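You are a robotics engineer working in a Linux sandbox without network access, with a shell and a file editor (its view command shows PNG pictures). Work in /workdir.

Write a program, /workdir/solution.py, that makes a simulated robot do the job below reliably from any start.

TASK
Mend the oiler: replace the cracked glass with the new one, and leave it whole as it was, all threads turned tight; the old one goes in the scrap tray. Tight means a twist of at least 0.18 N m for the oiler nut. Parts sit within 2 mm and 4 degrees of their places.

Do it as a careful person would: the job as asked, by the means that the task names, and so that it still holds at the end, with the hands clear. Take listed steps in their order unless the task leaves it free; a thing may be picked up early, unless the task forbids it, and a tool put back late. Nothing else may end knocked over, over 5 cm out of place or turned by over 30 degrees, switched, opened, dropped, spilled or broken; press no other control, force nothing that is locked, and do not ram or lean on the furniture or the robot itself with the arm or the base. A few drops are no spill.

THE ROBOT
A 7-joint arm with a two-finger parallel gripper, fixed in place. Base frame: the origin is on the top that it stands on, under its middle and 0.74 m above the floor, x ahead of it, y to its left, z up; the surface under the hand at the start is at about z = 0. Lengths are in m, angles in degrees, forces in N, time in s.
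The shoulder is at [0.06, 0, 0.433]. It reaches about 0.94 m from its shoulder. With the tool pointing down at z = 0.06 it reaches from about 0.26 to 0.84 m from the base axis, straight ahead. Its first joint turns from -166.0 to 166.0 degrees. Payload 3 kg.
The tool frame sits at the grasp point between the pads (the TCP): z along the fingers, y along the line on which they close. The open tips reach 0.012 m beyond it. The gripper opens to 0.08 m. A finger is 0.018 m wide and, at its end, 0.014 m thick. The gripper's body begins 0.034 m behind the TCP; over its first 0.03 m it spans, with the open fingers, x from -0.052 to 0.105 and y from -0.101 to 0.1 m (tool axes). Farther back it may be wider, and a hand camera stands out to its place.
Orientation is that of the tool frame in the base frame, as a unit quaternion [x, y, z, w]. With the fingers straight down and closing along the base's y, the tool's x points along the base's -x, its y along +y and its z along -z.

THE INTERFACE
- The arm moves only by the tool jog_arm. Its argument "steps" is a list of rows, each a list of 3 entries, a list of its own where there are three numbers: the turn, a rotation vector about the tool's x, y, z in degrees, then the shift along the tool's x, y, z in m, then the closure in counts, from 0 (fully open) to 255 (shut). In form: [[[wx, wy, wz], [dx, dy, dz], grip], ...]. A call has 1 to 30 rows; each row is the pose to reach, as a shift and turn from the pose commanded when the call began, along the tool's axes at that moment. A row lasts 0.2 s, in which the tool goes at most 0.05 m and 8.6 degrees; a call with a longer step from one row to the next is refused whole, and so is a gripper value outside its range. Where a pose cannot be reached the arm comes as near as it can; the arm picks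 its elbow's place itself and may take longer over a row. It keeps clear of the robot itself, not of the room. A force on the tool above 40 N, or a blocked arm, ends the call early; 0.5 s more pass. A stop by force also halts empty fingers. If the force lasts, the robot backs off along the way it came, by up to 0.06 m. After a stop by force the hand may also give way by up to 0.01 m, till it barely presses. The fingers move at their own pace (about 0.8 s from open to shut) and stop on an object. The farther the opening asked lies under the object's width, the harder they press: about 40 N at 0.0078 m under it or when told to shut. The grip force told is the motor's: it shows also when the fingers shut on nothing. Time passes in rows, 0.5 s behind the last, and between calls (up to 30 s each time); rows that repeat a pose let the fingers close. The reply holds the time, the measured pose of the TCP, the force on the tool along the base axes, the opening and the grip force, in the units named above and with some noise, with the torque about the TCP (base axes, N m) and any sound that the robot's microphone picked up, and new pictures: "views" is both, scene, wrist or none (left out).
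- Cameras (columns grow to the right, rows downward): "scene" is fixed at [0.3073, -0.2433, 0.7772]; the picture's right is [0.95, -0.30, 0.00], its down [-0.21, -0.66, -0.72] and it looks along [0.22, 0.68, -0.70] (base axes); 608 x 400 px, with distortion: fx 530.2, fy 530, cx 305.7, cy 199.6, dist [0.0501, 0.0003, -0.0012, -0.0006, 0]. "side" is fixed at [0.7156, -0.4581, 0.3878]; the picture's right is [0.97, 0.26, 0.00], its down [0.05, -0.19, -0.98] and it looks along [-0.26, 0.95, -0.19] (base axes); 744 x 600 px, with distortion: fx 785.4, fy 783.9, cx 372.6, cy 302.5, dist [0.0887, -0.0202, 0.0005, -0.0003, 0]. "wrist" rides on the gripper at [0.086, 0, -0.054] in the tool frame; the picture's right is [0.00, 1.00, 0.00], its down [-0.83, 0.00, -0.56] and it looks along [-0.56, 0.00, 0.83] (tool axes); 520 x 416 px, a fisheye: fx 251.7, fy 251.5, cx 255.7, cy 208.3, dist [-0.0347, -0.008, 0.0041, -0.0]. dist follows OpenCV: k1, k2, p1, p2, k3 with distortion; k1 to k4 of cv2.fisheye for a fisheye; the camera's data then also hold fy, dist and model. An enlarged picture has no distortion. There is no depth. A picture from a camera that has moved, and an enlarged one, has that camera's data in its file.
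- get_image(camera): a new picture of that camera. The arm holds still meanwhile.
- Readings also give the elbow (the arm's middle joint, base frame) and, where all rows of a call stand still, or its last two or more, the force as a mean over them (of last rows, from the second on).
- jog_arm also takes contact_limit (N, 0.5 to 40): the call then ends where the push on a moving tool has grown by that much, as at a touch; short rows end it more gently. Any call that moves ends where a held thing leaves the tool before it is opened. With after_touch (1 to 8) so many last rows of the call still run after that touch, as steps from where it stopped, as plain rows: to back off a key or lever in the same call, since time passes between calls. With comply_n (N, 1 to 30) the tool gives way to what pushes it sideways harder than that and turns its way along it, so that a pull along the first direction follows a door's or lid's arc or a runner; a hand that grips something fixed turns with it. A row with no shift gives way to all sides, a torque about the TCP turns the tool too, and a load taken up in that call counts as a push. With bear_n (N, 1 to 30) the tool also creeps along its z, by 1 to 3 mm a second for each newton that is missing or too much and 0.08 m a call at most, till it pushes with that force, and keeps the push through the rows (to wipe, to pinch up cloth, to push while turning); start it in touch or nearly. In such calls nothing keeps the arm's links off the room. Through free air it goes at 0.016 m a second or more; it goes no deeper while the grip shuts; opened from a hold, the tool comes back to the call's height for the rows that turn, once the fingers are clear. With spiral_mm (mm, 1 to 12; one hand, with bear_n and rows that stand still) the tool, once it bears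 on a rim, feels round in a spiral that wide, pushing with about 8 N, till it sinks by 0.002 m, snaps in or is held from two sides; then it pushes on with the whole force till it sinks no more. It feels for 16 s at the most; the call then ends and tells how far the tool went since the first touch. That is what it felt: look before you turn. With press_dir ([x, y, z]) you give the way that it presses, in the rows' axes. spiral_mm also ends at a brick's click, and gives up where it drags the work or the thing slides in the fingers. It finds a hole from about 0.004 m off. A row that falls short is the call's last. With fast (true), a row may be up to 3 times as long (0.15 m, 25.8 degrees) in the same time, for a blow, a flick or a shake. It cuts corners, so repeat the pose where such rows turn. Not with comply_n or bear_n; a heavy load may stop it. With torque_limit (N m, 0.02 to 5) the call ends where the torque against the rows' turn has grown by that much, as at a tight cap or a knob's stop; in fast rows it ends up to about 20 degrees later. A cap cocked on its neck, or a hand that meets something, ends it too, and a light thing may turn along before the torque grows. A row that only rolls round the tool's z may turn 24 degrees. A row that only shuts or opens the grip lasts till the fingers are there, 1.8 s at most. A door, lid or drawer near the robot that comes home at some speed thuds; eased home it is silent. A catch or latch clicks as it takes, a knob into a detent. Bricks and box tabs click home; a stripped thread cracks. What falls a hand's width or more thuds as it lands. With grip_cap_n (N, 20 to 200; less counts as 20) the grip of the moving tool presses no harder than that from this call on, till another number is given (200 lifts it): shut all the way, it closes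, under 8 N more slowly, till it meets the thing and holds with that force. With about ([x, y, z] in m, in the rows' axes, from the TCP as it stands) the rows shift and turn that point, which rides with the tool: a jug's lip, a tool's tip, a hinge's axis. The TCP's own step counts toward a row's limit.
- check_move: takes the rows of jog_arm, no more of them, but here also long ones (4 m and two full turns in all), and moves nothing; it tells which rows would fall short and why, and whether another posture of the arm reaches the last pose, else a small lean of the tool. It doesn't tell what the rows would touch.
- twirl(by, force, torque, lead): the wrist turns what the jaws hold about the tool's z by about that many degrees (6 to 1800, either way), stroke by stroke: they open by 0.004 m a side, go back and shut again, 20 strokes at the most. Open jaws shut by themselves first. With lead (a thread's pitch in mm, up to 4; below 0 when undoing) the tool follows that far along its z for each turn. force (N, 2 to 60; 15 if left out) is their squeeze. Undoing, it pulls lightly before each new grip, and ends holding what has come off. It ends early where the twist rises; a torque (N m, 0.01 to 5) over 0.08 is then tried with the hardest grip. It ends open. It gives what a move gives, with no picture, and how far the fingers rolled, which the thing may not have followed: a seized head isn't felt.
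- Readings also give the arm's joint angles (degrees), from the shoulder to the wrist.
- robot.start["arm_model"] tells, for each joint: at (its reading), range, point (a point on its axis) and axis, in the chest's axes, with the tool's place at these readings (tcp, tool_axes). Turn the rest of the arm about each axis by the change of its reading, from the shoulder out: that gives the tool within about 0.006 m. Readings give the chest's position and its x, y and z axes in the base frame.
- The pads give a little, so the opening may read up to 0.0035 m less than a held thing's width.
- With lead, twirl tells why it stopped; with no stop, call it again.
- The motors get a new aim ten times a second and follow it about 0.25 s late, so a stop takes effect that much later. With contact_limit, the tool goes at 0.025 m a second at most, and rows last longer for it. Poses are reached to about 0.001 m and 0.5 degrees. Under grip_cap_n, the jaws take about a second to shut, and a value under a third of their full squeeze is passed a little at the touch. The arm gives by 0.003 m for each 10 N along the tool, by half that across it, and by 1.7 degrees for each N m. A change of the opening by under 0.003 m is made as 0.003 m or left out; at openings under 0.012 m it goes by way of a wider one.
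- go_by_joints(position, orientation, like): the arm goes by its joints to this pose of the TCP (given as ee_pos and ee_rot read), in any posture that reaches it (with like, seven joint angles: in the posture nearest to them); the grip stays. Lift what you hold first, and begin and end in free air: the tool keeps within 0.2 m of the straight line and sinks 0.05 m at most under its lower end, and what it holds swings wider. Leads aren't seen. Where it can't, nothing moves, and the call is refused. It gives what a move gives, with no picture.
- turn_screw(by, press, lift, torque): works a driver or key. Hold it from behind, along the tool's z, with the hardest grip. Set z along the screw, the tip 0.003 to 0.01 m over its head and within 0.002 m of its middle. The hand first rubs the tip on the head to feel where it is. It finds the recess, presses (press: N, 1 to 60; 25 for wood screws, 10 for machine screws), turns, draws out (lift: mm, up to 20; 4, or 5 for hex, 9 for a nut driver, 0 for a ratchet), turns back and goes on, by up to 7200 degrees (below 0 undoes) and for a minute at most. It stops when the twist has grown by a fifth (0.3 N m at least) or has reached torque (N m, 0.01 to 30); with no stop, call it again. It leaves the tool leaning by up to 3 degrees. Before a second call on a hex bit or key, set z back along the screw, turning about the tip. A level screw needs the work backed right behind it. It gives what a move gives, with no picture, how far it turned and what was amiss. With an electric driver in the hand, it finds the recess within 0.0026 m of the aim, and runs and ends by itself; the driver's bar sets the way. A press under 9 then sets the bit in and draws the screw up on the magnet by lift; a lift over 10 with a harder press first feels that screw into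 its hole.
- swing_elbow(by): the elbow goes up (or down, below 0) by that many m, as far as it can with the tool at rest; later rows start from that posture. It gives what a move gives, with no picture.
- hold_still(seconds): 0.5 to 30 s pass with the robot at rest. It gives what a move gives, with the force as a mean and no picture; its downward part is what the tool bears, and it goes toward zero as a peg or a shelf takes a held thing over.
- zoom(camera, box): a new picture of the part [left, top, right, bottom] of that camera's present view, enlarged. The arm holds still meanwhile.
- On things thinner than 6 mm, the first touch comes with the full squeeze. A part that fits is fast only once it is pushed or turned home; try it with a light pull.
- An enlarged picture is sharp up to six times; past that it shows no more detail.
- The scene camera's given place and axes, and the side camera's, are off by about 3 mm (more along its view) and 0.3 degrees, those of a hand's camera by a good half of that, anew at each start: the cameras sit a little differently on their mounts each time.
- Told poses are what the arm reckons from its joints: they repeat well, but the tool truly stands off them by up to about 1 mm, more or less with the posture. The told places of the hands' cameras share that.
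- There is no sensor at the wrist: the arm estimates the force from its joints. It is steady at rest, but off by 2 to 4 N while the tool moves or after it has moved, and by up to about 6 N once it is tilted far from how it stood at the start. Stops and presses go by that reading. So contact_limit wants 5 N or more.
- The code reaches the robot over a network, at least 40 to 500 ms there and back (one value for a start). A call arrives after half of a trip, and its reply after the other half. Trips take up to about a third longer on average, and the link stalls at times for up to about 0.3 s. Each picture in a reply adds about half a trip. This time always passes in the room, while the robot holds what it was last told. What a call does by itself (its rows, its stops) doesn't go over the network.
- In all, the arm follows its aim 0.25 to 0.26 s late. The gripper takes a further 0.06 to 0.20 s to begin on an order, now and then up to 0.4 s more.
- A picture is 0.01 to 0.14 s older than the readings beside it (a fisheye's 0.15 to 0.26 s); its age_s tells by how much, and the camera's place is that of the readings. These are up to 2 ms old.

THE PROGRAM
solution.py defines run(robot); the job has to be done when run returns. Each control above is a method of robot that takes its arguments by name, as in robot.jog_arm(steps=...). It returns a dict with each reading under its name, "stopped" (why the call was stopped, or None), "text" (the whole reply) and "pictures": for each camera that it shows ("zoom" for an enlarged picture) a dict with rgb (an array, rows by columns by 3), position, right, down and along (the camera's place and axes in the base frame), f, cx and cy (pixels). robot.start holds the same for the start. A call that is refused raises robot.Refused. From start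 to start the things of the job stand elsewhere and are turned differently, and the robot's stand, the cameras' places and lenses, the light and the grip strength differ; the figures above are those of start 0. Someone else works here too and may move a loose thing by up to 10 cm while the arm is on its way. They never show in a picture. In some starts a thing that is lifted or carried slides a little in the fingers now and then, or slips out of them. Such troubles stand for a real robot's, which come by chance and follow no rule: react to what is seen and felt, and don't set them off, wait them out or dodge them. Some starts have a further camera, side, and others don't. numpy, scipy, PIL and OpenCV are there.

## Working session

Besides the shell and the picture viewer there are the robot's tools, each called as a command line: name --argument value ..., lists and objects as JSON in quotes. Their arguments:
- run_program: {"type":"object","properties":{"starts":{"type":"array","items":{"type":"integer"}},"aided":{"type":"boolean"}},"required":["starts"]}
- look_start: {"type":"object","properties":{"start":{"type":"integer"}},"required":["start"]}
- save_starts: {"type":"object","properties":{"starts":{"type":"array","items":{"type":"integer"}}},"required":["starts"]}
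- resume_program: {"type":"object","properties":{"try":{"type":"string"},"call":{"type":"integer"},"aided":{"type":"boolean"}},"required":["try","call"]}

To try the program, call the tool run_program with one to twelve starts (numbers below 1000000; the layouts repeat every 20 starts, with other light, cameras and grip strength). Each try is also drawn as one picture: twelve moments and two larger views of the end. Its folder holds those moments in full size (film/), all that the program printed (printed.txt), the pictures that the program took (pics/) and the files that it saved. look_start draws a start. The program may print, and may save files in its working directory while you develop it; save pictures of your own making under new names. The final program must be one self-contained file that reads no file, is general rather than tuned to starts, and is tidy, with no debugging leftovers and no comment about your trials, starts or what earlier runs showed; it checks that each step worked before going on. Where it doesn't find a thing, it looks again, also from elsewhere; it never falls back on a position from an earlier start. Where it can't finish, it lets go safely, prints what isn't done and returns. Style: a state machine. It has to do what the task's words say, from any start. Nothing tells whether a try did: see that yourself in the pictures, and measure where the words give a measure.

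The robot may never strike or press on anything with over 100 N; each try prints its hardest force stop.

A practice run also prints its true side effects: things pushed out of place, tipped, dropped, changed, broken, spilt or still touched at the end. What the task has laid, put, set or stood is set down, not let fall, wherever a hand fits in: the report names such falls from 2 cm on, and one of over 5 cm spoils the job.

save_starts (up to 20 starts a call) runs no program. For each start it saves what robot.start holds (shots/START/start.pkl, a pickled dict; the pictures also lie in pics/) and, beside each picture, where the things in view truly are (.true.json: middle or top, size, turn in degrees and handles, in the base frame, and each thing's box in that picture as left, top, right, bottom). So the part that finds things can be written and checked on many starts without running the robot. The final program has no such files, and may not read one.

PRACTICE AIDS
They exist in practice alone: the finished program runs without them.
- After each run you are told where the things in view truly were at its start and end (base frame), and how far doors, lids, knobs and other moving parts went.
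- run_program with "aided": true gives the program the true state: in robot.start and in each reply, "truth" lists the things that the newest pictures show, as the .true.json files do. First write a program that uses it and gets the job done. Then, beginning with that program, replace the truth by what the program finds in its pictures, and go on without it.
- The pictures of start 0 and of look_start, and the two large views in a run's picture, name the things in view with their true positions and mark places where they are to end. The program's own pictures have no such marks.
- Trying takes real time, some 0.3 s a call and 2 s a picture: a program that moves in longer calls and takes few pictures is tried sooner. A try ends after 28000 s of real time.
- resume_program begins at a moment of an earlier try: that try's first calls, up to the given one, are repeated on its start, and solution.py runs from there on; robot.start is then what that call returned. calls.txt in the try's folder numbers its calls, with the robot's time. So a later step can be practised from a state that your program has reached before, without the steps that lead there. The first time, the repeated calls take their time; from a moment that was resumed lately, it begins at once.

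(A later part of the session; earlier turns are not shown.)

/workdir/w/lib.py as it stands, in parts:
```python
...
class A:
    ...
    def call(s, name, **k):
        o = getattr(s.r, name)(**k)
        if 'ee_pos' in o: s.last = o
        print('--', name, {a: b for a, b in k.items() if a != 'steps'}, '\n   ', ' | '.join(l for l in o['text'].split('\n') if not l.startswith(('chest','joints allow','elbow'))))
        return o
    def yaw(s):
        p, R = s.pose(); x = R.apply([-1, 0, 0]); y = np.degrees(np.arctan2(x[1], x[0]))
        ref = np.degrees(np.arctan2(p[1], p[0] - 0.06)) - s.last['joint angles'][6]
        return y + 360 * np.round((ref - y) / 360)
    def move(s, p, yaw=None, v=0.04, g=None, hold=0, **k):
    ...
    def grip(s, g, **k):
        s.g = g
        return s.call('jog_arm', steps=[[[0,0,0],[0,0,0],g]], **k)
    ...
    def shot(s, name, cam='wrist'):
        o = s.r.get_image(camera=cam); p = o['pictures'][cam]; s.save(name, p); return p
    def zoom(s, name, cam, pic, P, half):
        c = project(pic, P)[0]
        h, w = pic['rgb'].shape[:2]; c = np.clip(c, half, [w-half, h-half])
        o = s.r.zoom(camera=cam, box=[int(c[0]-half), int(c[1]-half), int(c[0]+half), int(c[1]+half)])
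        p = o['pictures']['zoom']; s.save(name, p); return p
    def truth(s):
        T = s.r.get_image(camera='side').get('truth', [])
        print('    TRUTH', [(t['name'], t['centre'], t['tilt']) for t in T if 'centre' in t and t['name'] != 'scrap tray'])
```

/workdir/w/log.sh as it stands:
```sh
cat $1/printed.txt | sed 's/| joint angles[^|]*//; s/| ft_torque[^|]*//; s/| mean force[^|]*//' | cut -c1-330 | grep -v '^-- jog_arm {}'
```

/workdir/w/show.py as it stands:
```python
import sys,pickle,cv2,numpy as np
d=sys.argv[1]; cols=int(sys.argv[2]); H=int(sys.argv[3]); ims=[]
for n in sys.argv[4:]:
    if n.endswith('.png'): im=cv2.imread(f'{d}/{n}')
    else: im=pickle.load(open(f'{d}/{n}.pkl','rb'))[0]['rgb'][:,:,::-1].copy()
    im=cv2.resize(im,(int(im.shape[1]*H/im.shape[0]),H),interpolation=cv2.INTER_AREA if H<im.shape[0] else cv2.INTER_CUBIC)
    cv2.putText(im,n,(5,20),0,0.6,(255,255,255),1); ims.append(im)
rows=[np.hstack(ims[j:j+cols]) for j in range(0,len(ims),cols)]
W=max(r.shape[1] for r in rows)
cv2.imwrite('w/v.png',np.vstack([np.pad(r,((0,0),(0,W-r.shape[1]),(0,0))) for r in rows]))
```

```bash
cd /workdir; sh w/log.sh runs/009_start0 | sed "s/('glass'[^)]*)//; s/('oiler nut.*//" | grep -v '^--'
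```

```text
    t: 232.8 | ee_pos: [0.5498, 0.2273, 0.189] | ee_rot: [0.001, 1.0, 0.0, 0.0] | force: [-1.2, 0.5, -1.9] | width: 0.0216 | finger_force: 19.6 
    TRUTH [, ('oiler cover', [0.55, 0.228, 0.179], 0), 
    t: 236.2 | ee_pos: [0.5498, 0.228, 0.1392] | ee_rot: [0.001, 1.0, 0.0, 0.0] | force: [-1.4, 1.0, -0.9] | width: 0.0216 | finger_force: 19.9 
    TRUTH [, ('oiler cover', [0.549, 0.228, 0.129], 0), 
    t: 239.7 | ee_pos: [0.5498, 0.228, 0.1902] | ee_rot: [0.001, 1.0, 0.0, 0.0] | force: [-0.8, 0.9, -2.1] | width: 0.0216 | finger_force: 20.1 
    TRUTH [, ('oiler cover', [0.55, 0.228, 0.18], 0), 
    t: 243.1 | ee_pos: [0.5502, 0.2284, 0.1383] | ee_rot: [0.001, 1.0, 0.0, 0.0] | force: [-2.8, -2.3, -1.8] | width: 0.0216 | finger_force: 19.8 
    TRUTH [, ('oiler cover', [0.55, 0.229, 0.129], 0), 
    t: 246.6 | ee_pos: [0.5499, 0.2277, 0.1906] | ee_rot: [0.001, 1.0, 0.0, 0.0] | force: [-0.1, 0.0, -2.7] | width: 0.0216 | finger_force: 19.9 
    TRUTH [, ('oiler cover', [0.55, 0.228, 0.18], 0), 
    t: 250.2 | ee_pos: [0.5503, 0.2283, 0.1423] | ee_rot: [0.001, 1.0, 0.0, 0.0] | force: [-0.7, 1.1, 1.2] | width: 0.0216 | finger_force: 19.4 | stopped in row 11: the force on the tool changed by as much as was asked; the commanded pose now lies on the row's line, as far along as the tool got
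    TRUTH [, ('oiler cover', [0.55, 0.228, 0.128], 0), 
    t: 253.4 | ee_pos: [0.5492, 0.2276, 0.1901] | ee_rot: [0.001, 1.0, 0.0, 0.0] | force: [-1.6, 0.4, -1.1] | width: 0.0216 | finger_force: 19.3 
    TRUTH [, ('oiler cover', [0.549, 0.228, 0.176], 0), 
    t: 257.1 | ee_pos: [0.5505, 0.2286, 0.1422] | ee_rot: [0.001, 1.0, 0.0, 0.0] | force: [-2.3, -0.5, 0.6] | width: 0.0216 | finger_force: 19.7 | stopped in row 11: the force on the tool changed by as much as was asked; the commanded pose now lies on the row's line, as far along as the tool got
    TRUTH [, ('oiler cover', [0.55, 0.228, 0.128], 0), 
```

```bash
cd /workdir; cat w/lib.py > solution.py; cat >> solution.py <<'E'

def run(robot):
    a = A(robot)
    a.g = 255
    o = np.array([0.55, 0.228])
    S = {c: a.shot(c, c) for c in ('side', 'scene')}
    w = a.shot('w3')
    a.zoom('cover_held', 'wrist', w, [o[0], o[1], 0.18], 110)
    a.zoom('cover_side', 'side', S['side'], [o[0], o[1], 0.15], 62)
    a.move([0.5, 0.11, 0.2], 0)
    a.move([0.5, 0.11, 0.035], 0)
    a.move([0.5, 0.11, 0.012], 0, v=0.002, contact_limit=6)
    a.grip(0)
    a.move([0.5, 0.11, 0.2], 0)
    a.move([o[0], o[1], 0.19], 0)
    w = a.shot('w4')
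    a.zoom('open_w', 'wrist', w, [o[0], o[1], 0.115], 70)
    a.move([o[0], o[1], 0.13], 0, v=0.01)
    a.move([o[0], o[1], 0.110], 0, v=0.001, contact_limit=5)
    a.zoom('deep_side', 'side', S['side'], [o[0], o[1], 0.125], 62)
    a.move([o[0], o[1], 0.120], 0, v=0.002)
    a.grip(255, grip_cap_n=20)
    a.truth()
    a.move([o[0], o[1], 0.225], v=0.005)
    a.truth()
    w = a.shot('w6')
    a.zoom('old_held', 'wrist', w, [o[0], o[1], 0.2], 110)
    a.zoom('bare_side', 'side', S['side'], [o[0], o[1], 0.11], 62)
    a.zoom('bare_scene', 'scene', S['scene'], [o[0], o[1], 0.10], 40)
    a.move([0.45, 0.384, 0.225], 0)
    a.move([0.45, 0.384, 0.07], 0)
    a.move([0.45, 0.384, 0.05], 0, v=0.002, contact_limit=6)
    a.grip(0)
    a.move([0.45, 0.384, 0.2], 0)
    a.truth()
    a.move([o[0], o[1], 0.2], 0)
    w = a.shot('w7')
    a.zoom('bare_w', 'wrist', w, [o[0], o[1], 0.10], 70)
E
```

```text
(no output)
```

resume_program --try "runs/008_start0" --call 78 --aided true

```text
start 0: the program ran to its end; ended at 295 s after 34 calls; force stops 0; side effects: none; picture: runs/010_start0/film.png
truly, at the start (base frame, m): glass middle [0.751, 0.271, 0.028], turned -65.0 degrees; oiler cover middle [0.55, 0.228, 0.128], turned 0.0 degrees; oiler nut middle [0.55, 0.228, 0.147], turned 0.0 degrees; cracked glass middle [0.55, 0.228, 0.096], turned 0.0 degrees; scrap tray top [0.45, 0.384, 0.004], turned 0.0 degrees; scrap tray middle [0.45, 0.384, 0.011], turned 0.0 degrees
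truly, at the end (base frame, m): glass middle [0.751, 0.271, 0.028], turned -65.0 degrees; oiler cover middle [0.5, 0.11, 0.011], turned 2.0 degrees; oiler nut middle [0.6, 0.109, 0.008], turned -177.0 degrees; cracked glass middle [0.45, 0.384, 0.032], turned 0.0 degrees; scrap tray top [0.45, 0.384, 0.004], turned 0.0 degrees; scrap tray middle [0.45, 0.384, 0.011], turned 0.0 degrees
1, 0.271, 0.028], 0), ('oiler cover', [0.5, 0.11, 0.011], 0), ('oiler nut', [0.6, 0.109, 0.008], 0), ('cracked glass', [0.55, 0.227, 0.096], 0)]
-- jog_arm {} 
    t: 279.3 | ee_pos: [0.5496, 0.2277, 0.225] | ee_rot: [0.001, 1.0, 0.0, -0.002] | force: [-2.1, -0.8, -1.9] | ft_torque: [0.42, -0.49, -0.17] | width: 0.0496 | finger_force: 19.1 | joint angles: [14.5, 17.9, 10.2, 129.3, -5.5, 33.4, 28.8]
    TRUTH [('glass', [0.751, 0.271, 0.028], 0), ('oiler cover', [0.5, 0.11, 0.011], 0), ('oiler nut', [0.6, 0.109, 0.008], 0), ('cracked glass', [0.55, 0.228, 0.2], 0)]
-- jog_arm {} 
    t: 283.3 | ee_pos: [0.4502, 0.3844, 0.2251] | ee_rot: [-0.002, 1.0, 0.002, 0.002] | force: [-1.4, -1.1, -2.6] | ft_torque: [-0.05, -0.12, -0.14] | width: 0.0496 | finger_force: 19.0 | joint angles: [29.6, 19.1, 14.6, 128.0, -8.6, 33.5, 50.4]
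-- jog_arm {} 
    t: 284.9 | ee_pos: [0.45, 0.3833, 0.0693] | ee_rot: [-0.002, 1.0, 0.001, -0.001] | force: [-0.8, 1.4, -0.8] | ft_torque: [-0.22, -0.04, -0.13] | width: 0.0496 | finger_force: 19.0 | joint angles: [35.1, 41.0, 7.4, 122.1, -15.6, 17.8, 55.4]
-- jog_arm {'contact_limit': 6} 
    t: 287.7 | ee_pos: [0.4504, 0.3843, 0.0563] | ee_rot: [0.004, 1.0, -0.001, 0.003] | force: [-1.4, -1.1, -1.8] | ft_torque: [0.28, -0.1, -0.16] | width: 0.0496 | finger_force: 18.8 | joint angles: [36.5, 43.0, 6.1, 121.0, -15.9, 16.5, 56.6] | stopped in row 10: the force on the tool changed by as much as was asked; the commanded pose now lies on the row's line, as far along as the tool got
-- jog_arm {} 
    t: 289.1 | ee_pos: [0.45, 0.3838, 0.0563] | ee_rot: [0.004, 1.0, -0.001, 0.003] | force: [-1.9, 1.2, -1.2] | mean force: [-1.86, 0.79, -1.19] | ft_torque: [0.01, -0.16, -0.1] | width: 0.0796 | finger_force: 0.1 | joint angles: [36.5, 43.0, 6.1, 121.1, -15.9, 16.4, 56.6]
-- jog_arm {} 
    t: 290.7 | ee_pos: [0.4505, 0.3832, 0.2001] | ee_rot: [-0.001, 1.0, -0.001, -0.004] | force: [-0.7, -1.4, -1.7] | ft_torque: [0.16, -0.15, -0.13] | width: 0.0796 | finger_force: 0.0 | joint angles: [30.5, 22.4, 13.3, 127.4, -9.2, 31.5, 50.7]
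    TRUTH [('glass', [0.751, 0.271, 0.028], 0), ('oiler cover', [0.5, 0.11, 0.011], 0), ('oiler nut', [0.6, 0.109, 0.008], 0), ('cracked glass', [0.45, 0.384, 0.032], 0)]
-- jog_arm {} 
    t: 293.7 | ee_pos: [0.5491, 0.2299, 0.1998] | ee_rot: [-0.001, 1.0, 0.002, 0.001] | force: [-1.6, -1.2, -1.8] | ft_torque: [0.22, -0.06, -0.09] | width: 0.0796 | finger_force: 0.0 | joint angles: [15.1, 21.2, 9.5, 129.3, -6.7, 29.8, 29.7]
```

```bash
cd /workdir; sh w/log.sh runs/010_start0 | sed "s/('glass'[^)]*)//; s/| ee_rot[^|]*//" | grep -v '^--' | cut -c1-200;  python3 w/show.py runs/010_start0 4 440 cover_held cover_side open_w deep_side old_held bare_side bare_scene bare_w
```

```text
    t: 254.0 | ee_pos: [0.4998, 0.1098, 0.2004] | force: [-0.7, 0.4, -2.1] | width: 0.0216 | finger_force: 19.5 
    t: 255.8 | ee_pos: [0.5012, 0.1101, 0.0347] | force: [-2.4, 0.2, -1.8] | width: 0.0216 | finger_force: 19.6 
    t: 258.0 | ee_pos: [0.5001, 0.1099, 0.0241] | force: [-1.8, 0.2, -2.1] | width: 0.0216 | finger_force: 19.3 | stopped in row 7: the force on the tool changed by as much as was asked; the commanded
    t: 259.6 | ee_pos: [0.5002, 0.1099, 0.0242] | force: [-1.3, -0.9, -0.8] | width: 0.0796 | finger_force: 0.0 
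    t: 261.4 | ee_pos: [0.5, 0.1103, 0.2003] | force: [-1.1, 0.2, -1.1] | width: 0.0796 | finger_force: 0.1 
    t: 263.0 | ee_pos: [0.5502, 0.2289, 0.1904] | force: [-1.4, -0.3, 0.4] | width: 0.0796 | finger_force: 0.1 
    t: 266.1 | ee_pos: [0.5503, 0.2273, 0.1293] | force: [-1.5, -0.5, -1.1] | width: 0.0796 | finger_force: 0.1 
    t: 269.9 | ee_pos: [0.5504, 0.228, 0.1179] | force: [-2.2, -1.1, 0.9] | width: 0.0796 | finger_force: 0.0 | stopped in row 15: the force on the tool changed by as much as was asked; the commanded 
    t: 271.5 | ee_pos: [0.5502, 0.2273, 0.1203] | force: [-2.3, -0.5, -0.4] | width: 0.0796 | finger_force: 0.0 
    t: 273.9 | ee_pos: [0.55, 0.2275, 0.1203] | force: [-2.9, 0.4, -0.7] | width: 0.0496 | finger_force: 19.5 
    TRUTH [, ('oiler cover', [0.5, 0.11, 0.011], 0), ('oiler nut', [0.6, 0.109, 0.008], 0), ('cracked glass', [0.55, 0.227, 0.096], 0)]
    t: 279.3 | ee_pos: [0.5496, 0.2277, 0.225] | force: [-2.1, -0.8, -1.9] | width: 0.0496 | finger_force: 19.1 
    TRUTH [, ('oiler cover', [0.5, 0.11, 0.011], 0), ('oiler nut', [0.6, 0.109, 0.008], 0), ('cracked glass', [0.55, 0.228, 0.2], 0)]
    t: 283.3 | ee_pos: [0.4502, 0.3844, 0.2251] | force: [-1.4, -1.1, -2.6] | width: 0.0496 | finger_force: 19.0 
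    t: 284.9 | ee_pos: [0.45, 0.3833, 0.0693] | force: [-0.8, 1.4, -0.8] | width: 0.0496 | finger_force: 19.0 
    t: 287.7 | ee_pos: [0.4504, 0.3843, 0.0563] | force: [-1.4, -1.1, -1.8] | width: 0.0496 | finger_force: 18.8 | stopped in row 10: the force on the tool changed by as much as was asked; the command
    t: 289.1 | ee_pos: [0.45, 0.3838, 0.0563] | force: [-1.9, 1.2, -1.2] | width: 0.0796 | finger_force: 0.1 
    t: 290.7 | ee_pos: [0.4505, 0.3832, 0.2001] | force: [-0.7, -1.4, -1.7] | width: 0.0796 | finger_force: 0.0 
    TRUTH [, ('oiler cover', [0.5, 0.11, 0.011], 0), ('oiler nut', [0.6, 0.109, 0.008], 0), ('cracked glass', [0.45, 0.384, 0.032], 0)]
    t: 293.7 | ee_pos: [0.5491, 0.2299, 0.1998] | force: [-1.6, -1.2, -1.8] | width: 0.0796 | finger_force: 0.0 
```

View /workdir/w/v.png

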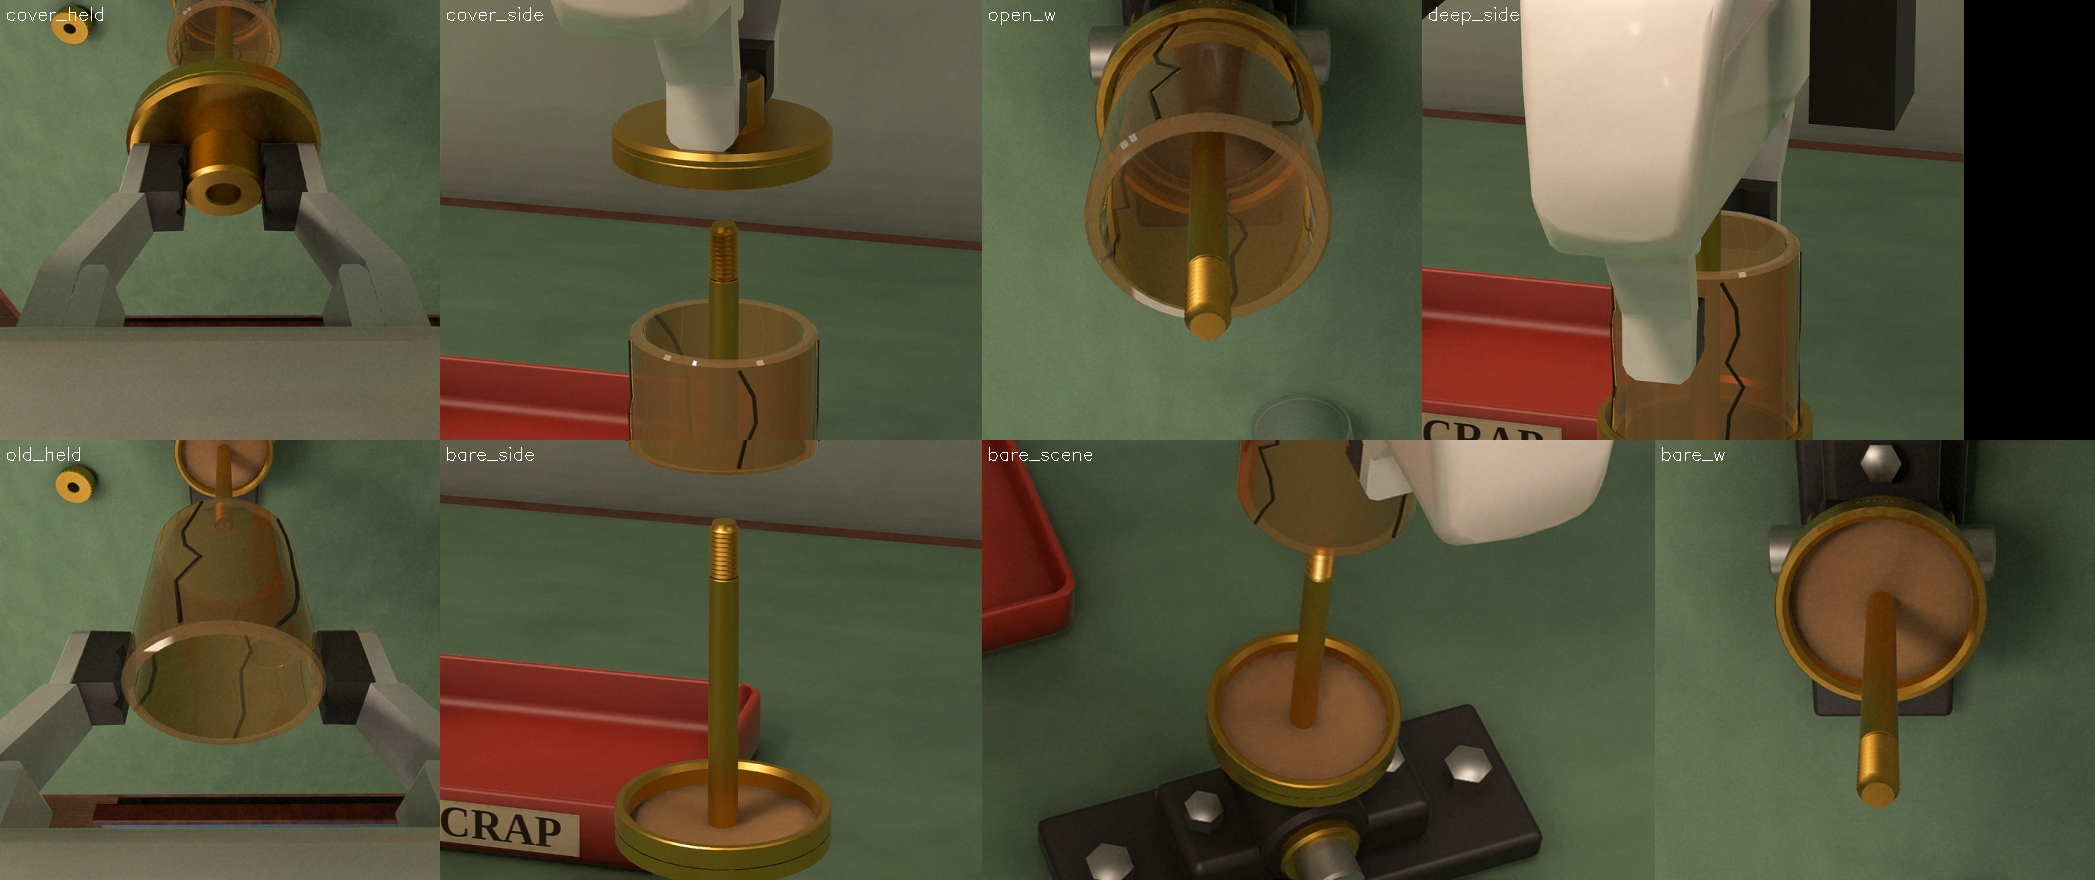

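```bash
cd /workdir; cat w/lib.py > solution.py; cat >> solution.py <<'E'

def run(robot):
    a = A(robot)
    o = np.array([0.55, 0.228])
    S = {c: a.shot(c, c) for c in ('side', 'scene')}
    a.move([0.751, 0.271, 0.2], 0)
    a.move([0.751, 0.271, 0.11], 0)
    w = a.shot('w4')
    a.zoom('new_w', 'wrist', w, [0.751, 0.271, 0.035], 70)
    a.move([0.751, 0.271, 0.052], 0, v=0.01)
    a.grip(255, grip_cap_n=20)
    a.truth()
    a.move([0.751, 0.271, 0.225], 0, v=0.02)
    a.move([o[0], o[1], 0.225], 0, v=0.02)
    a.truth()
    w = a.shot('w6')
    a.zoom('new_held', 'wrist', w, [o[0], o[1], 0.2], 110)
    a.move([o[0], o[1], 0.135], 0, v=0.01, contact_limit=6)
    w = a.shot('w7')
    a.zoom('new_above', 'wrist', w, [o[0], o[1], 0.1], 110)
    a.move([o[0], o[1], 0.115], 0, v=0.001, contact_limit=6)
    a.grip(0)
    a.move([o[0], o[1], 0.2], 0)
    a.truth()
    w = a.shot('w8')
    a.zoom('new_in', 'wrist', w, [o[0], o[1], 0.11], 70)
    a.move([0.5, 0.11, 0.2], 0)
    a.move([0.5, 0.11, 0.05], 0, g=100)
    a.move([0.5, 0.11, 0.0215], 0, v=0.005)
    a.grip(255, grip_cap_n=200)
    a.move([0.5, 0.11, 0.19], 0, v=0.02)
    a.move([o[0], o[1], 0.19], 0, v=0.02)
    a.truth()
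    a.move([o[0], o[1], 0.13], 0, v=0.003, contact_limit=6)
    a.grip(100)
    a.move([o[0], o[1], 0.2], 0)
    a.truth()
    a.move([0.6, 0.109, 0.2], 0)
    a.move([0.6, 0.109, 0.04], 0)
    a.move([0.6, 0.109, 0.014], 0, v=0.005)
    a.grip(255)
    a.move([0.6, 0.109, 0.19], 0, v=0.02)
    a.move([o[0], o[1], 0.19], 0, v=0.02)
    a.move([o[0], o[1], 0.172], 0, v=0.005)
    a.truth()
    a.move([o[0], o[1], 0.15], 0, v=0.001, contact_limit=5)
    a.truth()
    a.zoom('nut_on', 'side', S['side'], [o[0], o[1], 0.14], 62)
    for i in range(4):
        r = a.call('twirl', by=1080, force=20, lead=1.25, torque=0.25)
        a.truth()
        if r['stopped']: break
    a.move([o[0], o[1], 0.25], v=0.02)
    a.zoom('done', 'side', S['side'], [o[0], o[1], 0.11], 62)
E
```

```text
(no output)
```

resume_program --try "runs/010_start0" --call 112 --aided true

```text
start 0: the program ran to its end; ended at 539 s after 53 calls; force stops 0; side effects: none; picture: runs/011_start0/film.png
truly, at the start (base frame, m): glass middle [0.751, 0.271, 0.028], turned -65.0 degrees; oiler cover middle [0.55, 0.228, 0.128], turned 0.0 degrees; oiler nut middle [0.55, 0.228, 0.147], turned 0.0 degrees; cracked glass middle [0.55, 0.228, 0.096], turned 0.0 degrees; scrap tray top [0.45, 0.384, 0.004], turned 0.0 degrees; scrap tray middle [0.45, 0.384, 0.011], turned 0.0 degrees
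truly, at the end (base frame, m): glass middle [0.55, 0.228, 0.096], turned -67.0 degrees; oiler cover middle [0.55, 0.228, 0.128], turned 3.0 degrees; oiler nut middle [0.55, 0.228, 0.147], turned 150.0 degrees; cracked glass middle [0.45, 0.384, 0.032], turned 0.0 degrees; scrap tray top [0.45, 0.384, 0.004], turned 0.0 degrees; scrap tray middle [0.45, 0.384, 0.011], turned 0.0 degrees
1603] | ee_rot: [0.0, 1.0, -0.002, -0.001] | force: [-2.7, 0.0, -0.9] | ft_torque: [-0.07, -0.21, -0.04] | width: 0.0272 | finger_force: 40.0 | joint angles: [17.4, 26.5, 6.9, 128.3, -7.5, 25.7, 30.3] | stopped in row 13: the force on the tool changed by as much as was asked; the commanded pose now lies on the row's line, as far along as the tool got
    TRUTH [('glass', [0.55, 0.228, 0.096], 0), ('oiler cover', [0.55, 0.228, 0.128], 0), ('oiler nut', [0.55, 0.228, 0.155], 0), ('cracked glass', [0.45, 0.384, 0.032], 0)]
-- twirl {'by': 1080, 'force': 20, 'lead': 1.25, 'torque': 0.25} 
    t: 426.1 | ee_pos: [0.55, 0.2279, 0.1564] | ee_rot: [0.822, 0.569, -0.003, -0.001] | force: [-2.4, -0.4, -1.8] | mean force: [-2.38, -0.49, -1.77] | ft_torque: [0.33, -0.31, 0.03] | width: 0.0424 | finger_force: 0.1 | joint angles: [49.3, 29.4, -22.2, 127.1, 23.8, 27.7, 118.9] | fingers rolled: 1010.0 | strokes: 7
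    TRUTH [('glass', [0.55, 0.228, 0.096], 0), ('oiler cover', [0.55, 0.228, 0.128], 0), ('oiler nut', [0.55, 0.228, 0.151], 0), ('cracked glass', [0.45, 0.384, 0.032], 0)]
-- twirl {'by': 1080, 'force': 20, 'lead': 1.25, 'torque': 0.25} 
    t: 489.1 | ee_pos: [0.5502, 0.2279, 0.1551] | ee_rot: [0.826, 0.564, 0.002, 0.0] | force: [-1.3, -0.4, 1.0] | mean force: [-1.34, -0.31, 0.81] | ft_torque: [0.11, 0.01, 0.03] | width: 0.0428 | finger_force: 0.2 | joint angles: [50.0, 29.7, -22.7, 127.4, 25.2, 26.8, 118.7] | fingers rolled: 900.0 | strokes: 6
    TRUTH [('glass', [0.55, 0.228, 0.096], 0), ('oiler cover', [0.55, 0.228, 0.128], 0), ('oiler nut', [0.55, 0.228, 0.148], 0), ('cracked glass', [0.45, 0.384, 0.032], 0)]
-- twirl {'by': 1080, 'force': 20, 'lead': 1.25, 'torque': 0.25} 
    t: 536.4 | ee_pos: [0.5497, 0.2277, 0.1544] | ee_rot: [0.162, 0.987, 0.0, 0.0] | force: [-1.1, 0.0, 0.6] | mean force: [-0.96, -0.09, 0.54] | ft_torque: [0.07, -0.1, -0.1] | width: 0.0424 | finger_force: 0.1 | joint angles: [28.8, 27.2, -3.5, 128.2, 3.8, 24.6, 40.9] | fingers rolled: 373.0 | strokes: 6 | stopped: the twist at the wrist rose to the torque asked for
    TRUTH [('glass', [0.55, 0.228, 0.096], 0), ('oiler cover', [0.55, 0.228, 0.128], 0), ('oiler nut', [0.55, 0.228, 0.147], 0), ('cracked glass', [0.45, 0.384, 0.032], 0)]
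-- jog_arm {} 
    t: 538.6 | ee_pos: [0.5498, 0.2276, 0.25] | ee_rot: [0.162, 0.987, -0.001, 0.0] | force: [-1.3, 0.6, -0.8] | ft_torque: [0.08, -0.21, 0.08] | width: 0.0 | finger_force: 31.1 | joint angles: [29.6, 14.5, -4.6, 129.3, 1.9, 36.3, 42.3]
```

```bash
cd /workdir; sh w/log.sh runs/011_start0 | sed "s/('cracked glass'[^)]*)//; s/| ee_rot[^|]*//; s/| finger_force/| ff/" | grep -v '^--' | cut -c1-230;  python3 w/show.py runs/011_start0 3 440 new_w new_held new_above new_in nut_on done
```

```text
    t: 298.2 | ee_pos: [0.752, 0.2691, 0.2006] | force: [-1.6, 1.0, 0.0] | width: 0.0796 | ff: 0.1 
    t: 299.6 | ee_pos: [0.7516, 0.2714, 0.11] | force: [-0.9, -1.2, -0.5] | width: 0.0796 | ff: 0.1 
    t: 302.6 | ee_pos: [0.7504, 0.2703, 0.0516] | force: [-2.0, -1.1, -0.1] | width: 0.0796 | ff: 0.0 
    t: 305.0 | ee_pos: [0.7504, 0.2704, 0.0514] | force: [-1.9, -1.1, -0.7] | width: 0.0496 | ff: 19.0 
    TRUTH [('glass', [0.752, 0.27, 0.028], 0), ('oiler cover', [0.5, 0.11, 0.011], 0), ('oiler nut', [0.6, 0.109, 0.008], 0), , ('folding rule', [0.99, 0.598, 0.017], 0)]
    t: 308.1 | ee_pos: [0.7509, 0.2709, 0.2249] | force: [-0.4, 1.2, -2.0] | width: 0.0496 | ff: 18.8 
    t: 311.1 | ee_pos: [0.5504, 0.2277, 0.2258] | force: [-1.3, -1.3, -2.3] | width: 0.0496 | ff: 18.9 
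    TRUTH [('glass', [0.551, 0.228, 0.202], 0), ('oiler cover', [0.5, 0.11, 0.011], 0), ('oiler nut', [0.6, 0.109, 0.008], 0), ]
    t: 316.8 | ee_pos: [0.5502, 0.2284, 0.1354] | force: [-1.5, -0.6, -0.1] | width: 0.0496 | ff: 18.3 
    t: 321.7 | ee_pos: [0.5498, 0.2279, 0.1228] | force: [-1.4, 0.5, -1.8] | width: 0.0496 | ff: 18.7 | stopped in row 16: the force on the tool changed by as much as was asked; the commanded pose now lies on the row's line, as fa
    t: 323.1 | ee_pos: [0.5505, 0.2275, 0.123] | force: [-1.0, -0.5, -0.9] | width: 0.0796 | ff: 0.0 
    t: 324.3 | ee_pos: [0.55, 0.2288, 0.2001] | force: [-1.4, 0.3, -2.4] | width: 0.0796 | ff: 0.2 
    TRUTH [('glass', [0.55, 0.228, 0.096], 0), ('oiler cover', [0.5, 0.11, 0.011], 0), ('oiler nut', [0.6, 0.109, 0.008], 0), ]
    t: 327.2 | ee_pos: [0.4985, 0.11, 0.2001] | force: [-1.3, 0.3, 0.6] | width: 0.0796 | ff: 0.0 
    t: 328.8 | ee_pos: [0.5003, 0.1097, 0.0495] | force: [-2.8, -2.4, 0.3] | width: 0.0496 | ff: 0.1 
    t: 330.8 | ee_pos: [0.5008, 0.1104, 0.0224] | force: [-1.0, -1.7, 0.3] | width: 0.0496 | ff: 0.0 
    t: 332.7 | ee_pos: [0.5008, 0.1104, 0.0224] | force: [-1.7, -0.7, -0.7] | width: 0.0216 | ff: 40.2 
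    t: 335.3 | ee_pos: [0.4996, 0.1099, 0.1904] | force: [-1.3, -0.6, -1.5] | width: 0.0216 | ff: 39.4 
    t: 337.5 | ee_pos: [0.5498, 0.2281, 0.1903] | force: [-0.7, -0.8, -2.4] | width: 0.0216 | ff: 39.5 
    TRUTH [('glass', [0.55, 0.228, 0.096], 0), ('oiler cover', [0.549, 0.228, 0.179], 0), ('oiler nut', [0.6, 0.109, 0.008], 0), ]
    t: 342.6 | ee_pos: [0.5509, 0.2283, 0.1392] | force: [-1.6, 0.5, 0.4] | width: 0.0216 | ff: 40.3 | stopped in row 19: the force on the tool changed by as much as was asked; the commanded pose now lies on the row's line, as far
    t: 343.8 | ee_pos: [0.5509, 0.2283, 0.1392] | force: [-1.8, 0.4, 0.4] | width: 0.0484 | ff: 0.1 
    t: 345.1 | ee_pos: [0.5496, 0.2273, 0.2001] | force: [-1.9, 1.0, -0.4] | width: 0.0484 | ff: 0.1 
    TRUTH [('glass', [0.55, 0.228, 0.096], 0), ('oiler cover', [0.55, 0.228, 0.128], 0), ('oiler nut', [0.6, 0.109, 0.008], 0), ]
    t: 347.1 | ee_pos: [0.5996, 0.1088, 0.1997] | force: [0.0, 1.2, -0.3] | width: 0.0484 | ff: 0.1 
    t: 348.8 | ee_pos: [0.6012, 0.1096, 0.0406] | force: [-1.0, -0.3, 0.5] | width: 0.0484 | ff: 0.1 
    t: 350.8 | ee_pos: [0.5997, 0.1091, 0.0137] | force: [-1.2, 0.3, -0.5] | width: 0.0484 | ff: 0.1 
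    t: 352.2 | ee_pos: [0.5998, 0.1091, 0.0137] | force: [-1.0, 0.3, 0.4] | width: 0.0272 | ff: 41.0 
    t: 354.8 | ee_pos: [0.5993, 0.1079, 0.1893] | force: [-0.5, -0.4, -1.1] | width: 0.0272 | ff: 39.8 
    t: 357.0 | ee_pos: [0.5503, 0.2278, 0.1907] | force: [-1.1, -1.2, -1.1] | width: 0.0272 | ff: 39.5 
    t: 358.6 | ee_pos: [0.5498, 0.2283, 0.1724] | force: [-0.4, -0.7, 0.2] | width: 0.0272 | ff: 39.4 
    TRUTH [('glass', [0.55, 0.228, 0.096], 0), ('oiler cover', [0.55, 0.228, 0.128], 0), ('oiler nut', [0.55, 0.228, 0.166], 0), ]
    t: 362.5 | ee_pos: [0.5494, 0.2279, 0.1603] | force: [-2.7, 0.0, -0.9] | width: 0.0272 | ff: 40.0 | stopped in row 13: the force on the tool changed by as much as was asked; the commanded pose now lies on the row's line, as fa
    TRUTH [('glass', [0.55, 0.228, 0.096], 0), ('oiler cover', [0.55, 0.228, 0.128], 0), ('oiler nut', [0.55, 0.228, 0.155], 0), ]
    t: 426.1 | ee_pos: [0.55, 0.2279, 0.1564] | force: [-2.4, -0.4, -1.8] | width: 0.0424 | ff: 0.1 | fingers rolled: 1010.0 | strokes: 7
    TRUTH [('glass', [0.55, 0.228, 0.096], 0), ('oiler cover', [0.55, 0.228, 0.128], 0), ('oiler nut', [0.55, 0.228, 0.151], 0), ]
    t: 489.1 | ee_pos: [0.5502, 0.2279, 0.1551] | force: [-1.3, -0.4, 1.0] | width: 0.0428 | ff: 0.2 | fingers rolled: 900.0 | strokes: 6
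    TRUTH [('glass', [0.55, 0.228, 0.096], 0), ('oiler cover', [0.55, 0.228, 0.128], 0), ('oiler nut', [0.55, 0.228, 0.148], 0), ]
    t: 536.4 | ee_pos: [0.5497, 0.2277, 0.1544] | force: [-1.1, 0.0, 0.6] | width: 0.0424 | ff: 0.1 | fingers rolled: 373.0 | strokes: 6 | stopped: the twist at the wrist rose to the torque asked for
    TRUTH [('glass', [0.55, 0.228, 0.096], 0), ('oiler cover', [0.55, 0.228, 0.128], 0), ('oiler nut', [0.55, 0.228, 0.147], 0), ]
    t: 538.6 | ee_pos: [0.5498, 0.2276, 0.25] | force: [-1.3, 0.6, -0.8] | width: 0.0 | ff: 31.1 
```

View /workdir/w/v.png

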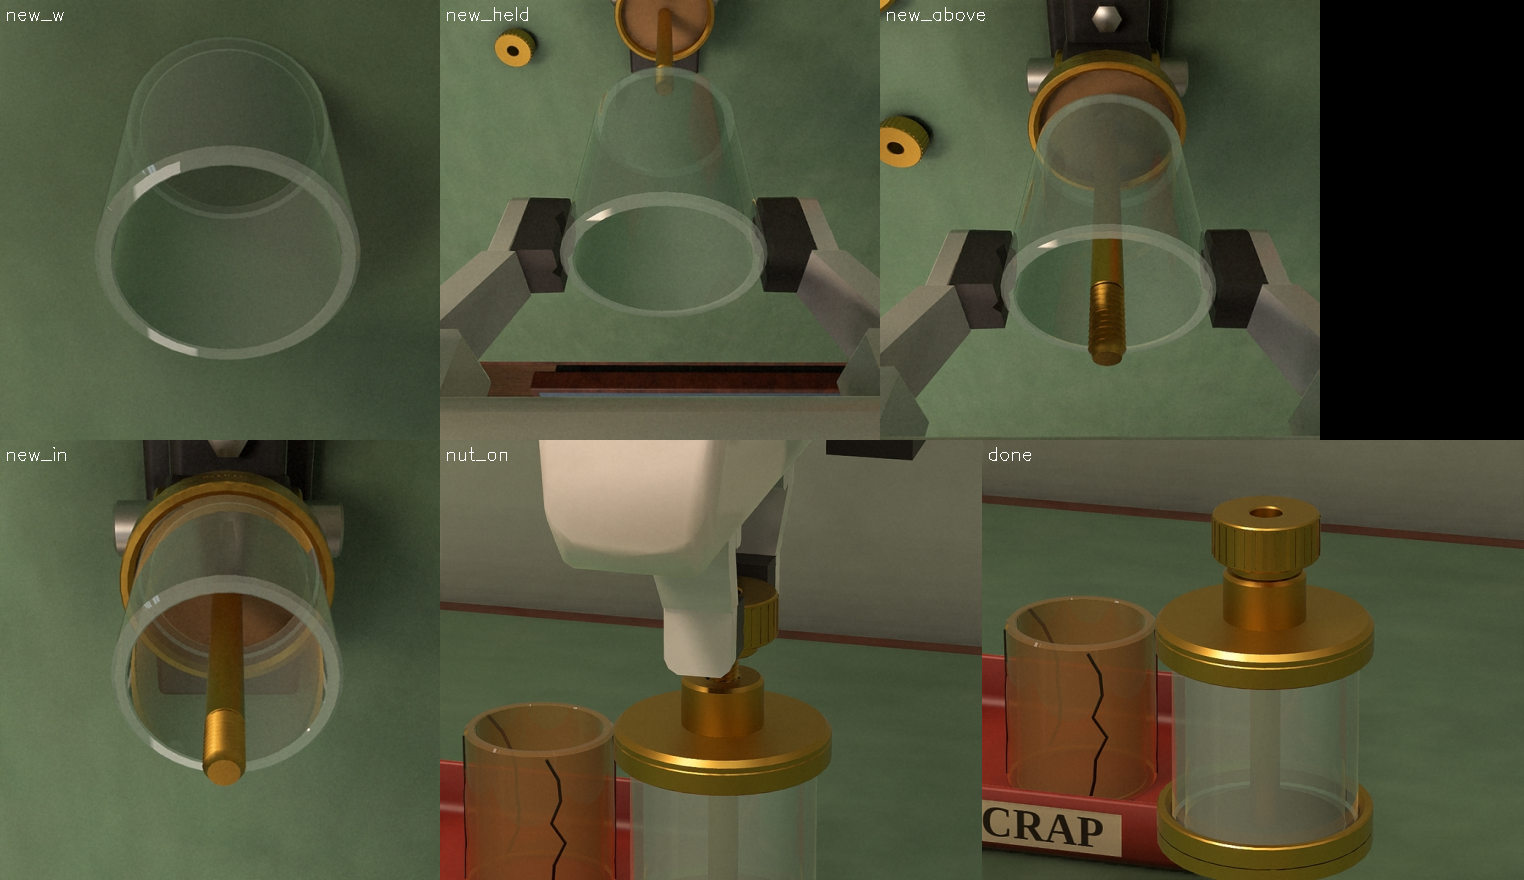

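```bash
cd /workdir; tail -9 runs/011_start0/calls.txt; cat w/lib.py > solution.py; cat >> solution.py <<'E'

def run(robot):
    a = A(robot)
    def nut():
        T = robot.get_image(camera='side').get('truth', [])
        print('   NUT', [(t['name'], t['centre'], t['yaw']) for t in T if t['name'] in ('oiler nut', 'oiler cover')])
    nut()
    for tq in (0.25, 0.3, 0.35, 0.45, 0.6, 0.8, 1.2):
        r = a.call('twirl', by=180, force=20, lead=1.25, torque=tq)
        nut()
E
```

```text
157 363.3 s zoom
158 426.1 s twirl
159 426.4 s get_image
160 489.1 s twirl
161 489.3 s get_image
162 536.4 s twirl
163 536.7 s get_image
164 538.6 s jog_arm
165 539.0 s zoom
```

resume_program --try "runs/011_start0" --call 163 --aided true

```text
start 0: the program ran to its end; ended at 687 s after 15 calls; force stops 0; side effects: none; picture: runs/012_start0/film.png
truly, at the start (base frame, m): glass middle [0.751, 0.271, 0.028], turned -65.0 degrees; oiler cover middle [0.55, 0.228, 0.128], turned 0.0 degrees; oiler nut middle [0.55, 0.228, 0.147], turned 0.0 degrees; cracked glass middle [0.55, 0.228, 0.096], turned 0.0 degrees; scrap tray top [0.45, 0.384, 0.004], turned 0.0 degrees; scrap tray middle [0.45, 0.384, 0.011], turned 0.0 degrees
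truly, at the end (base frame, m): glass middle [0.55, 0.228, 0.096], turned -67.0 degrees; oiler cover middle [0.55, 0.228, 0.128], turned 3.0 degrees; oiler nut middle [0.55, 0.228, 0.147], turned 146.0 degrees; cracked glass middle [0.45, 0.384, 0.032], turned 0.0 degrees; scrap tray top [0.45, 0.384, 0.004], turned 0.0 degrees; scrap tray middle [0.45, 0.384, 0.011], turned 0.0 degrees
ed: 180.0 | strokes: 3
   NUT [('oiler cover', [0.55, 0.228, 0.128], 3.0), ('oiler nut', [0.55, 0.228, 0.147], 150.0)]
-- twirl {'by': 180, 'force': 20, 'lead': 1.25, 'torque': 0.35} 
    t: 598.9 | ee_pos: [0.5495, 0.2275, 0.1546] | ee_rot: [0.157, 0.988, -0.001, -0.003] | force: [-1.5, -1.2, -0.1] | mean force: [-1.06, -0.45, -0.13] | ft_torque: [0.32, -0.07, -0.19] | width: 0.042 | finger_force: 0.1 | joint angles: [34.6, 27.5, -8.7, 128.0, 9.6, 25.4, 36.3] | fingers rolled: 180.0 | strokes: 3
   NUT [('oiler cover', [0.55, 0.228, 0.128], 3.0), ('oiler nut', [0.55, 0.228, 0.147], 149.0)]
-- twirl {'by': 180, 'force': 20, 'lead': 1.25, 'torque': 0.45} 
    t: 618.3 | ee_pos: [0.5483, 0.228, 0.1541] | ee_rot: [0.154, 0.988, 0.0, -0.001] | force: [-1.6, -1.2, -0.2] | mean force: [-1.86, -0.65, -0.05] | ft_torque: [0.18, -0.05, 0.04] | width: 0.042 | finger_force: 0.0 | joint angles: [32.8, 27.3, -7.0, 128.4, 7.9, 24.8, 37.2] | fingers rolled: 180.0 | strokes: 3
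   NUT [('oiler cover', [0.55, 0.228, 0.128], 3.0), ('oiler nut', [0.55, 0.228, 0.147], 149.0)]
-- twirl {'by': 180, 'force': 20, 'lead': 1.25, 'torque': 0.6} 
    t: 637.0 | ee_pos: [0.5491, 0.2282, 0.1542] | ee_rot: [0.155, 0.988, 0.0, -0.002] | force: [-2.3, 0.8, -1.4] | mean force: [-2.15, 0.79, -1.33] | ft_torque: [-0.11, -0.15, -0.07] | width: 0.042 | finger_force: 0.0 | joint angles: [36.1, 27.7, -10.0, 128.0, 11.3, 25.3, 34.8] | fingers rolled: 180.0 | strokes: 3
   NUT [('oiler cover', [0.55, 0.228, 0.128], 3.0), ('oiler nut', [0.55, 0.228, 0.147], 149.0)]
-- twirl {'by': 180, 'force': 20, 'lead': 1.25, 'torque': 0.8} 
    t: 666.3 | ee_pos: [0.5503, 0.2275, 0.1537] | ee_rot: [0.152, 0.988, 0.0, -0.003] | force: [-1.1, -1.2, -0.5] | mean force: [-1.08, -0.86, -0.53] | ft_torque: [0.28, -0.2, 0.06] | width: 0.0416 | finger_force: 0.0 | joint angles: [32.0, 27.5, -6.4, 127.9, 7.5, 25.1, 37.0] | fingers rolled: 180.0 | strokes: 4
   NUT [('oiler cover', [0.55, 0.228, 0.128], 3.0), ('oiler nut', [0.55, 0.228, 0.147], 146.0)]
-- twirl {'by': 180, 'force': 20, 'lead': 1.25, 'torque': 1.2} 
    t: 686.3 | ee_pos: [0.5493, 0.2278, 0.1535] | ee_rot: [0.153, 0.988, 0.001, -0.004] | force: [-2.4, -1.7, -1.4] | mean force: [-2.43, -1.69, -1.36] | ft_torque: [0.26, -0.27, -0.08] | width: 0.042 | finger_force: 0.0 | joint angles: [34.6, 27.7, -8.7, 127.9, 10.1, 25.4, 35.2] | fingers rolled: 180.0 | strokes: 3
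   NUT [('oiler cover', [0.55, 0.228, 0.128], 3.0), ('oiler nut', [0.55, 0.228, 0.147], 146.0)]
```

```bash
cd /workdir; cat runs/012_start0/printed.txt | sed 's/| joint angles[^|]*//; s/| mean force[^|]*//;  s/| ee_rot[^|]*//' | cut -c1-330
```

```text
   NUT [('oiler cover', [0.55, 0.228, 0.128], 3.0), ('oiler nut', [0.55, 0.228, 0.147], 150.0)]
-- twirl {'by': 180, 'force': 20, 'lead': 1.25, 'torque': 0.25} 
    t: 558.5 | ee_pos: [0.5492, 0.2269, 0.1547] | force: [-2.5, 0.7, -0.3] | ft_torque: [-0.06, -0.25, -0.06] | width: 0.042 | finger_force: 0.2 | fingers rolled: 180.0 | strokes: 3
   NUT [('oiler cover', [0.55, 0.228, 0.128], 3.0), ('oiler nut', [0.55, 0.228, 0.147], 150.0)]
-- twirl {'by': 180, 'force': 20, 'lead': 1.25, 'torque': 0.3} 
    t: 578.0 | ee_pos: [0.5492, 0.2276, 0.1545] | force: [-0.3, 1.8, -0.1] | ft_torque: [-0.05, 0.0, -0.03] | width: 0.042 | finger_force: 0.1 | fingers rolled: 180.0 | strokes: 3
   NUT [('oiler cover', [0.55, 0.228, 0.128], 3.0), ('oiler nut', [0.55, 0.228, 0.147], 150.0)]
-- twirl {'by': 180, 'force': 20, 'lead': 1.25, 'torque': 0.35} 
    t: 598.9 | ee_pos: [0.5495, 0.2275, 0.1546] | force: [-1.5, -1.2, -0.1] | ft_torque: [0.32, -0.07, -0.19] | width: 0.042 | finger_force: 0.1 | fingers rolled: 180.0 | strokes: 3
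   NUT [('oiler cover', [0.55, 0.228, 0.128], 3.0), ('oiler nut', [0.55, 0.228, 0.147], 149.0)]
-- twirl {'by': 180, 'force': 20, 'lead': 1.25, 'torque': 0.45} 
    t: 618.3 | ee_pos: [0.5483, 0.228, 0.1541] | force: [-1.6, -1.2, -0.2] | ft_torque: [0.18, -0.05, 0.04] | width: 0.042 | finger_force: 0.0 | fingers rolled: 180.0 | strokes: 3
   NUT [('oiler cover', [0.55, 0.228, 0.128], 3.0), ('oiler nut', [0.55, 0.228, 0.147], 149.0)]
-- twirl {'by': 180, 'force': 20, 'lead': 1.25, 'torque': 0.6} 
    t: 637.0 | ee_pos: [0.5491, 0.2282, 0.1542] | force: [-2.3, 0.8, -1.4] | ft_torque: [-0.11, -0.15, -0.07] | width: 0.042 | finger_force: 0.0 | fingers rolled: 180.0 | strokes: 3
   NUT [('oiler cover', [0.55, 0.228, 0.128], 3.0), ('oiler nut', [0.55, 0.228, 0.147], 149.0)]
-- twirl {'by': 180, 'force': 20, 'lead': 1.25, 'torque': 0.8} 
    t: 666.3 | ee_pos: [0.5503, 0.2275, 0.1537] | force: [-1.1, -1.2, -0.5] | ft_torque: [0.28, -0.2, 0.06] | width: 0.0416 | finger_force: 0.0 | fingers rolled: 180.0 | strokes: 4
   NUT [('oiler cover', [0.55, 0.228, 0.128], 3.0), ('oiler nut', [0.55, 0.228, 0.147], 146.0)]
-- twirl {'by': 180, 'force': 20, 'lead': 1.25, 'torque': 1.2} 
    t: 686.3 | ee_pos: [0.5493, 0.2278, 0.1535] | force: [-2.4, -1.7, -1.4] | ft_torque: [0.26, -0.27, -0.08] | width: 0.042 | finger_force: 0.0 | fingers rolled: 180.0 | strokes: 3
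   NUT [('oiler cover', [0.55, 0.228, 0.128], 3.0), ('oiler nut', [0.55, 0.228, 0.147], 146.0)]
```

```bash
cd /workdir; cat w/lib.py > solution.py; cat >> solution.py <<'E'

def run(robot):
    a = A(robot)
    def nut():
        T = robot.get_image(camera='side').get('truth', [])
        return [t['yaw'] for t in T if t['name'] in ('oiler nut',)]
    def roll(d, g):
        r = robot.jog_arm(steps=[[[0, 0, d], [0, 0, 0], g]] * 2)
        a.last = r
        return r
    def series(tag, ds, g, n=True):
        for d in ds:
            r = roll(d, g)
            print(tag, d, 'yaw %.1f' % a.yaw(), 'tz', r['ft_torque'], 'F', r['force'], r['finger_force'], nut() if n else '', r['stopped'] or '', r.get('sound', ''))
    series('free', [3, 3, 3, -3, -3, -3, 3], 120, False)
    robot.jog_arm(steps=[[[0, 0, 0], [0, 0, 0], 255]] * 2, grip_cap_n=200)
    series('tight', [0] + [2] * 4 + [5] * 6, 255)
    series('undo', [-2] * 5 + [-5] * 10, 255)
    series('tight', [5] * 14, 255)
E
```

```text
(no output)
```

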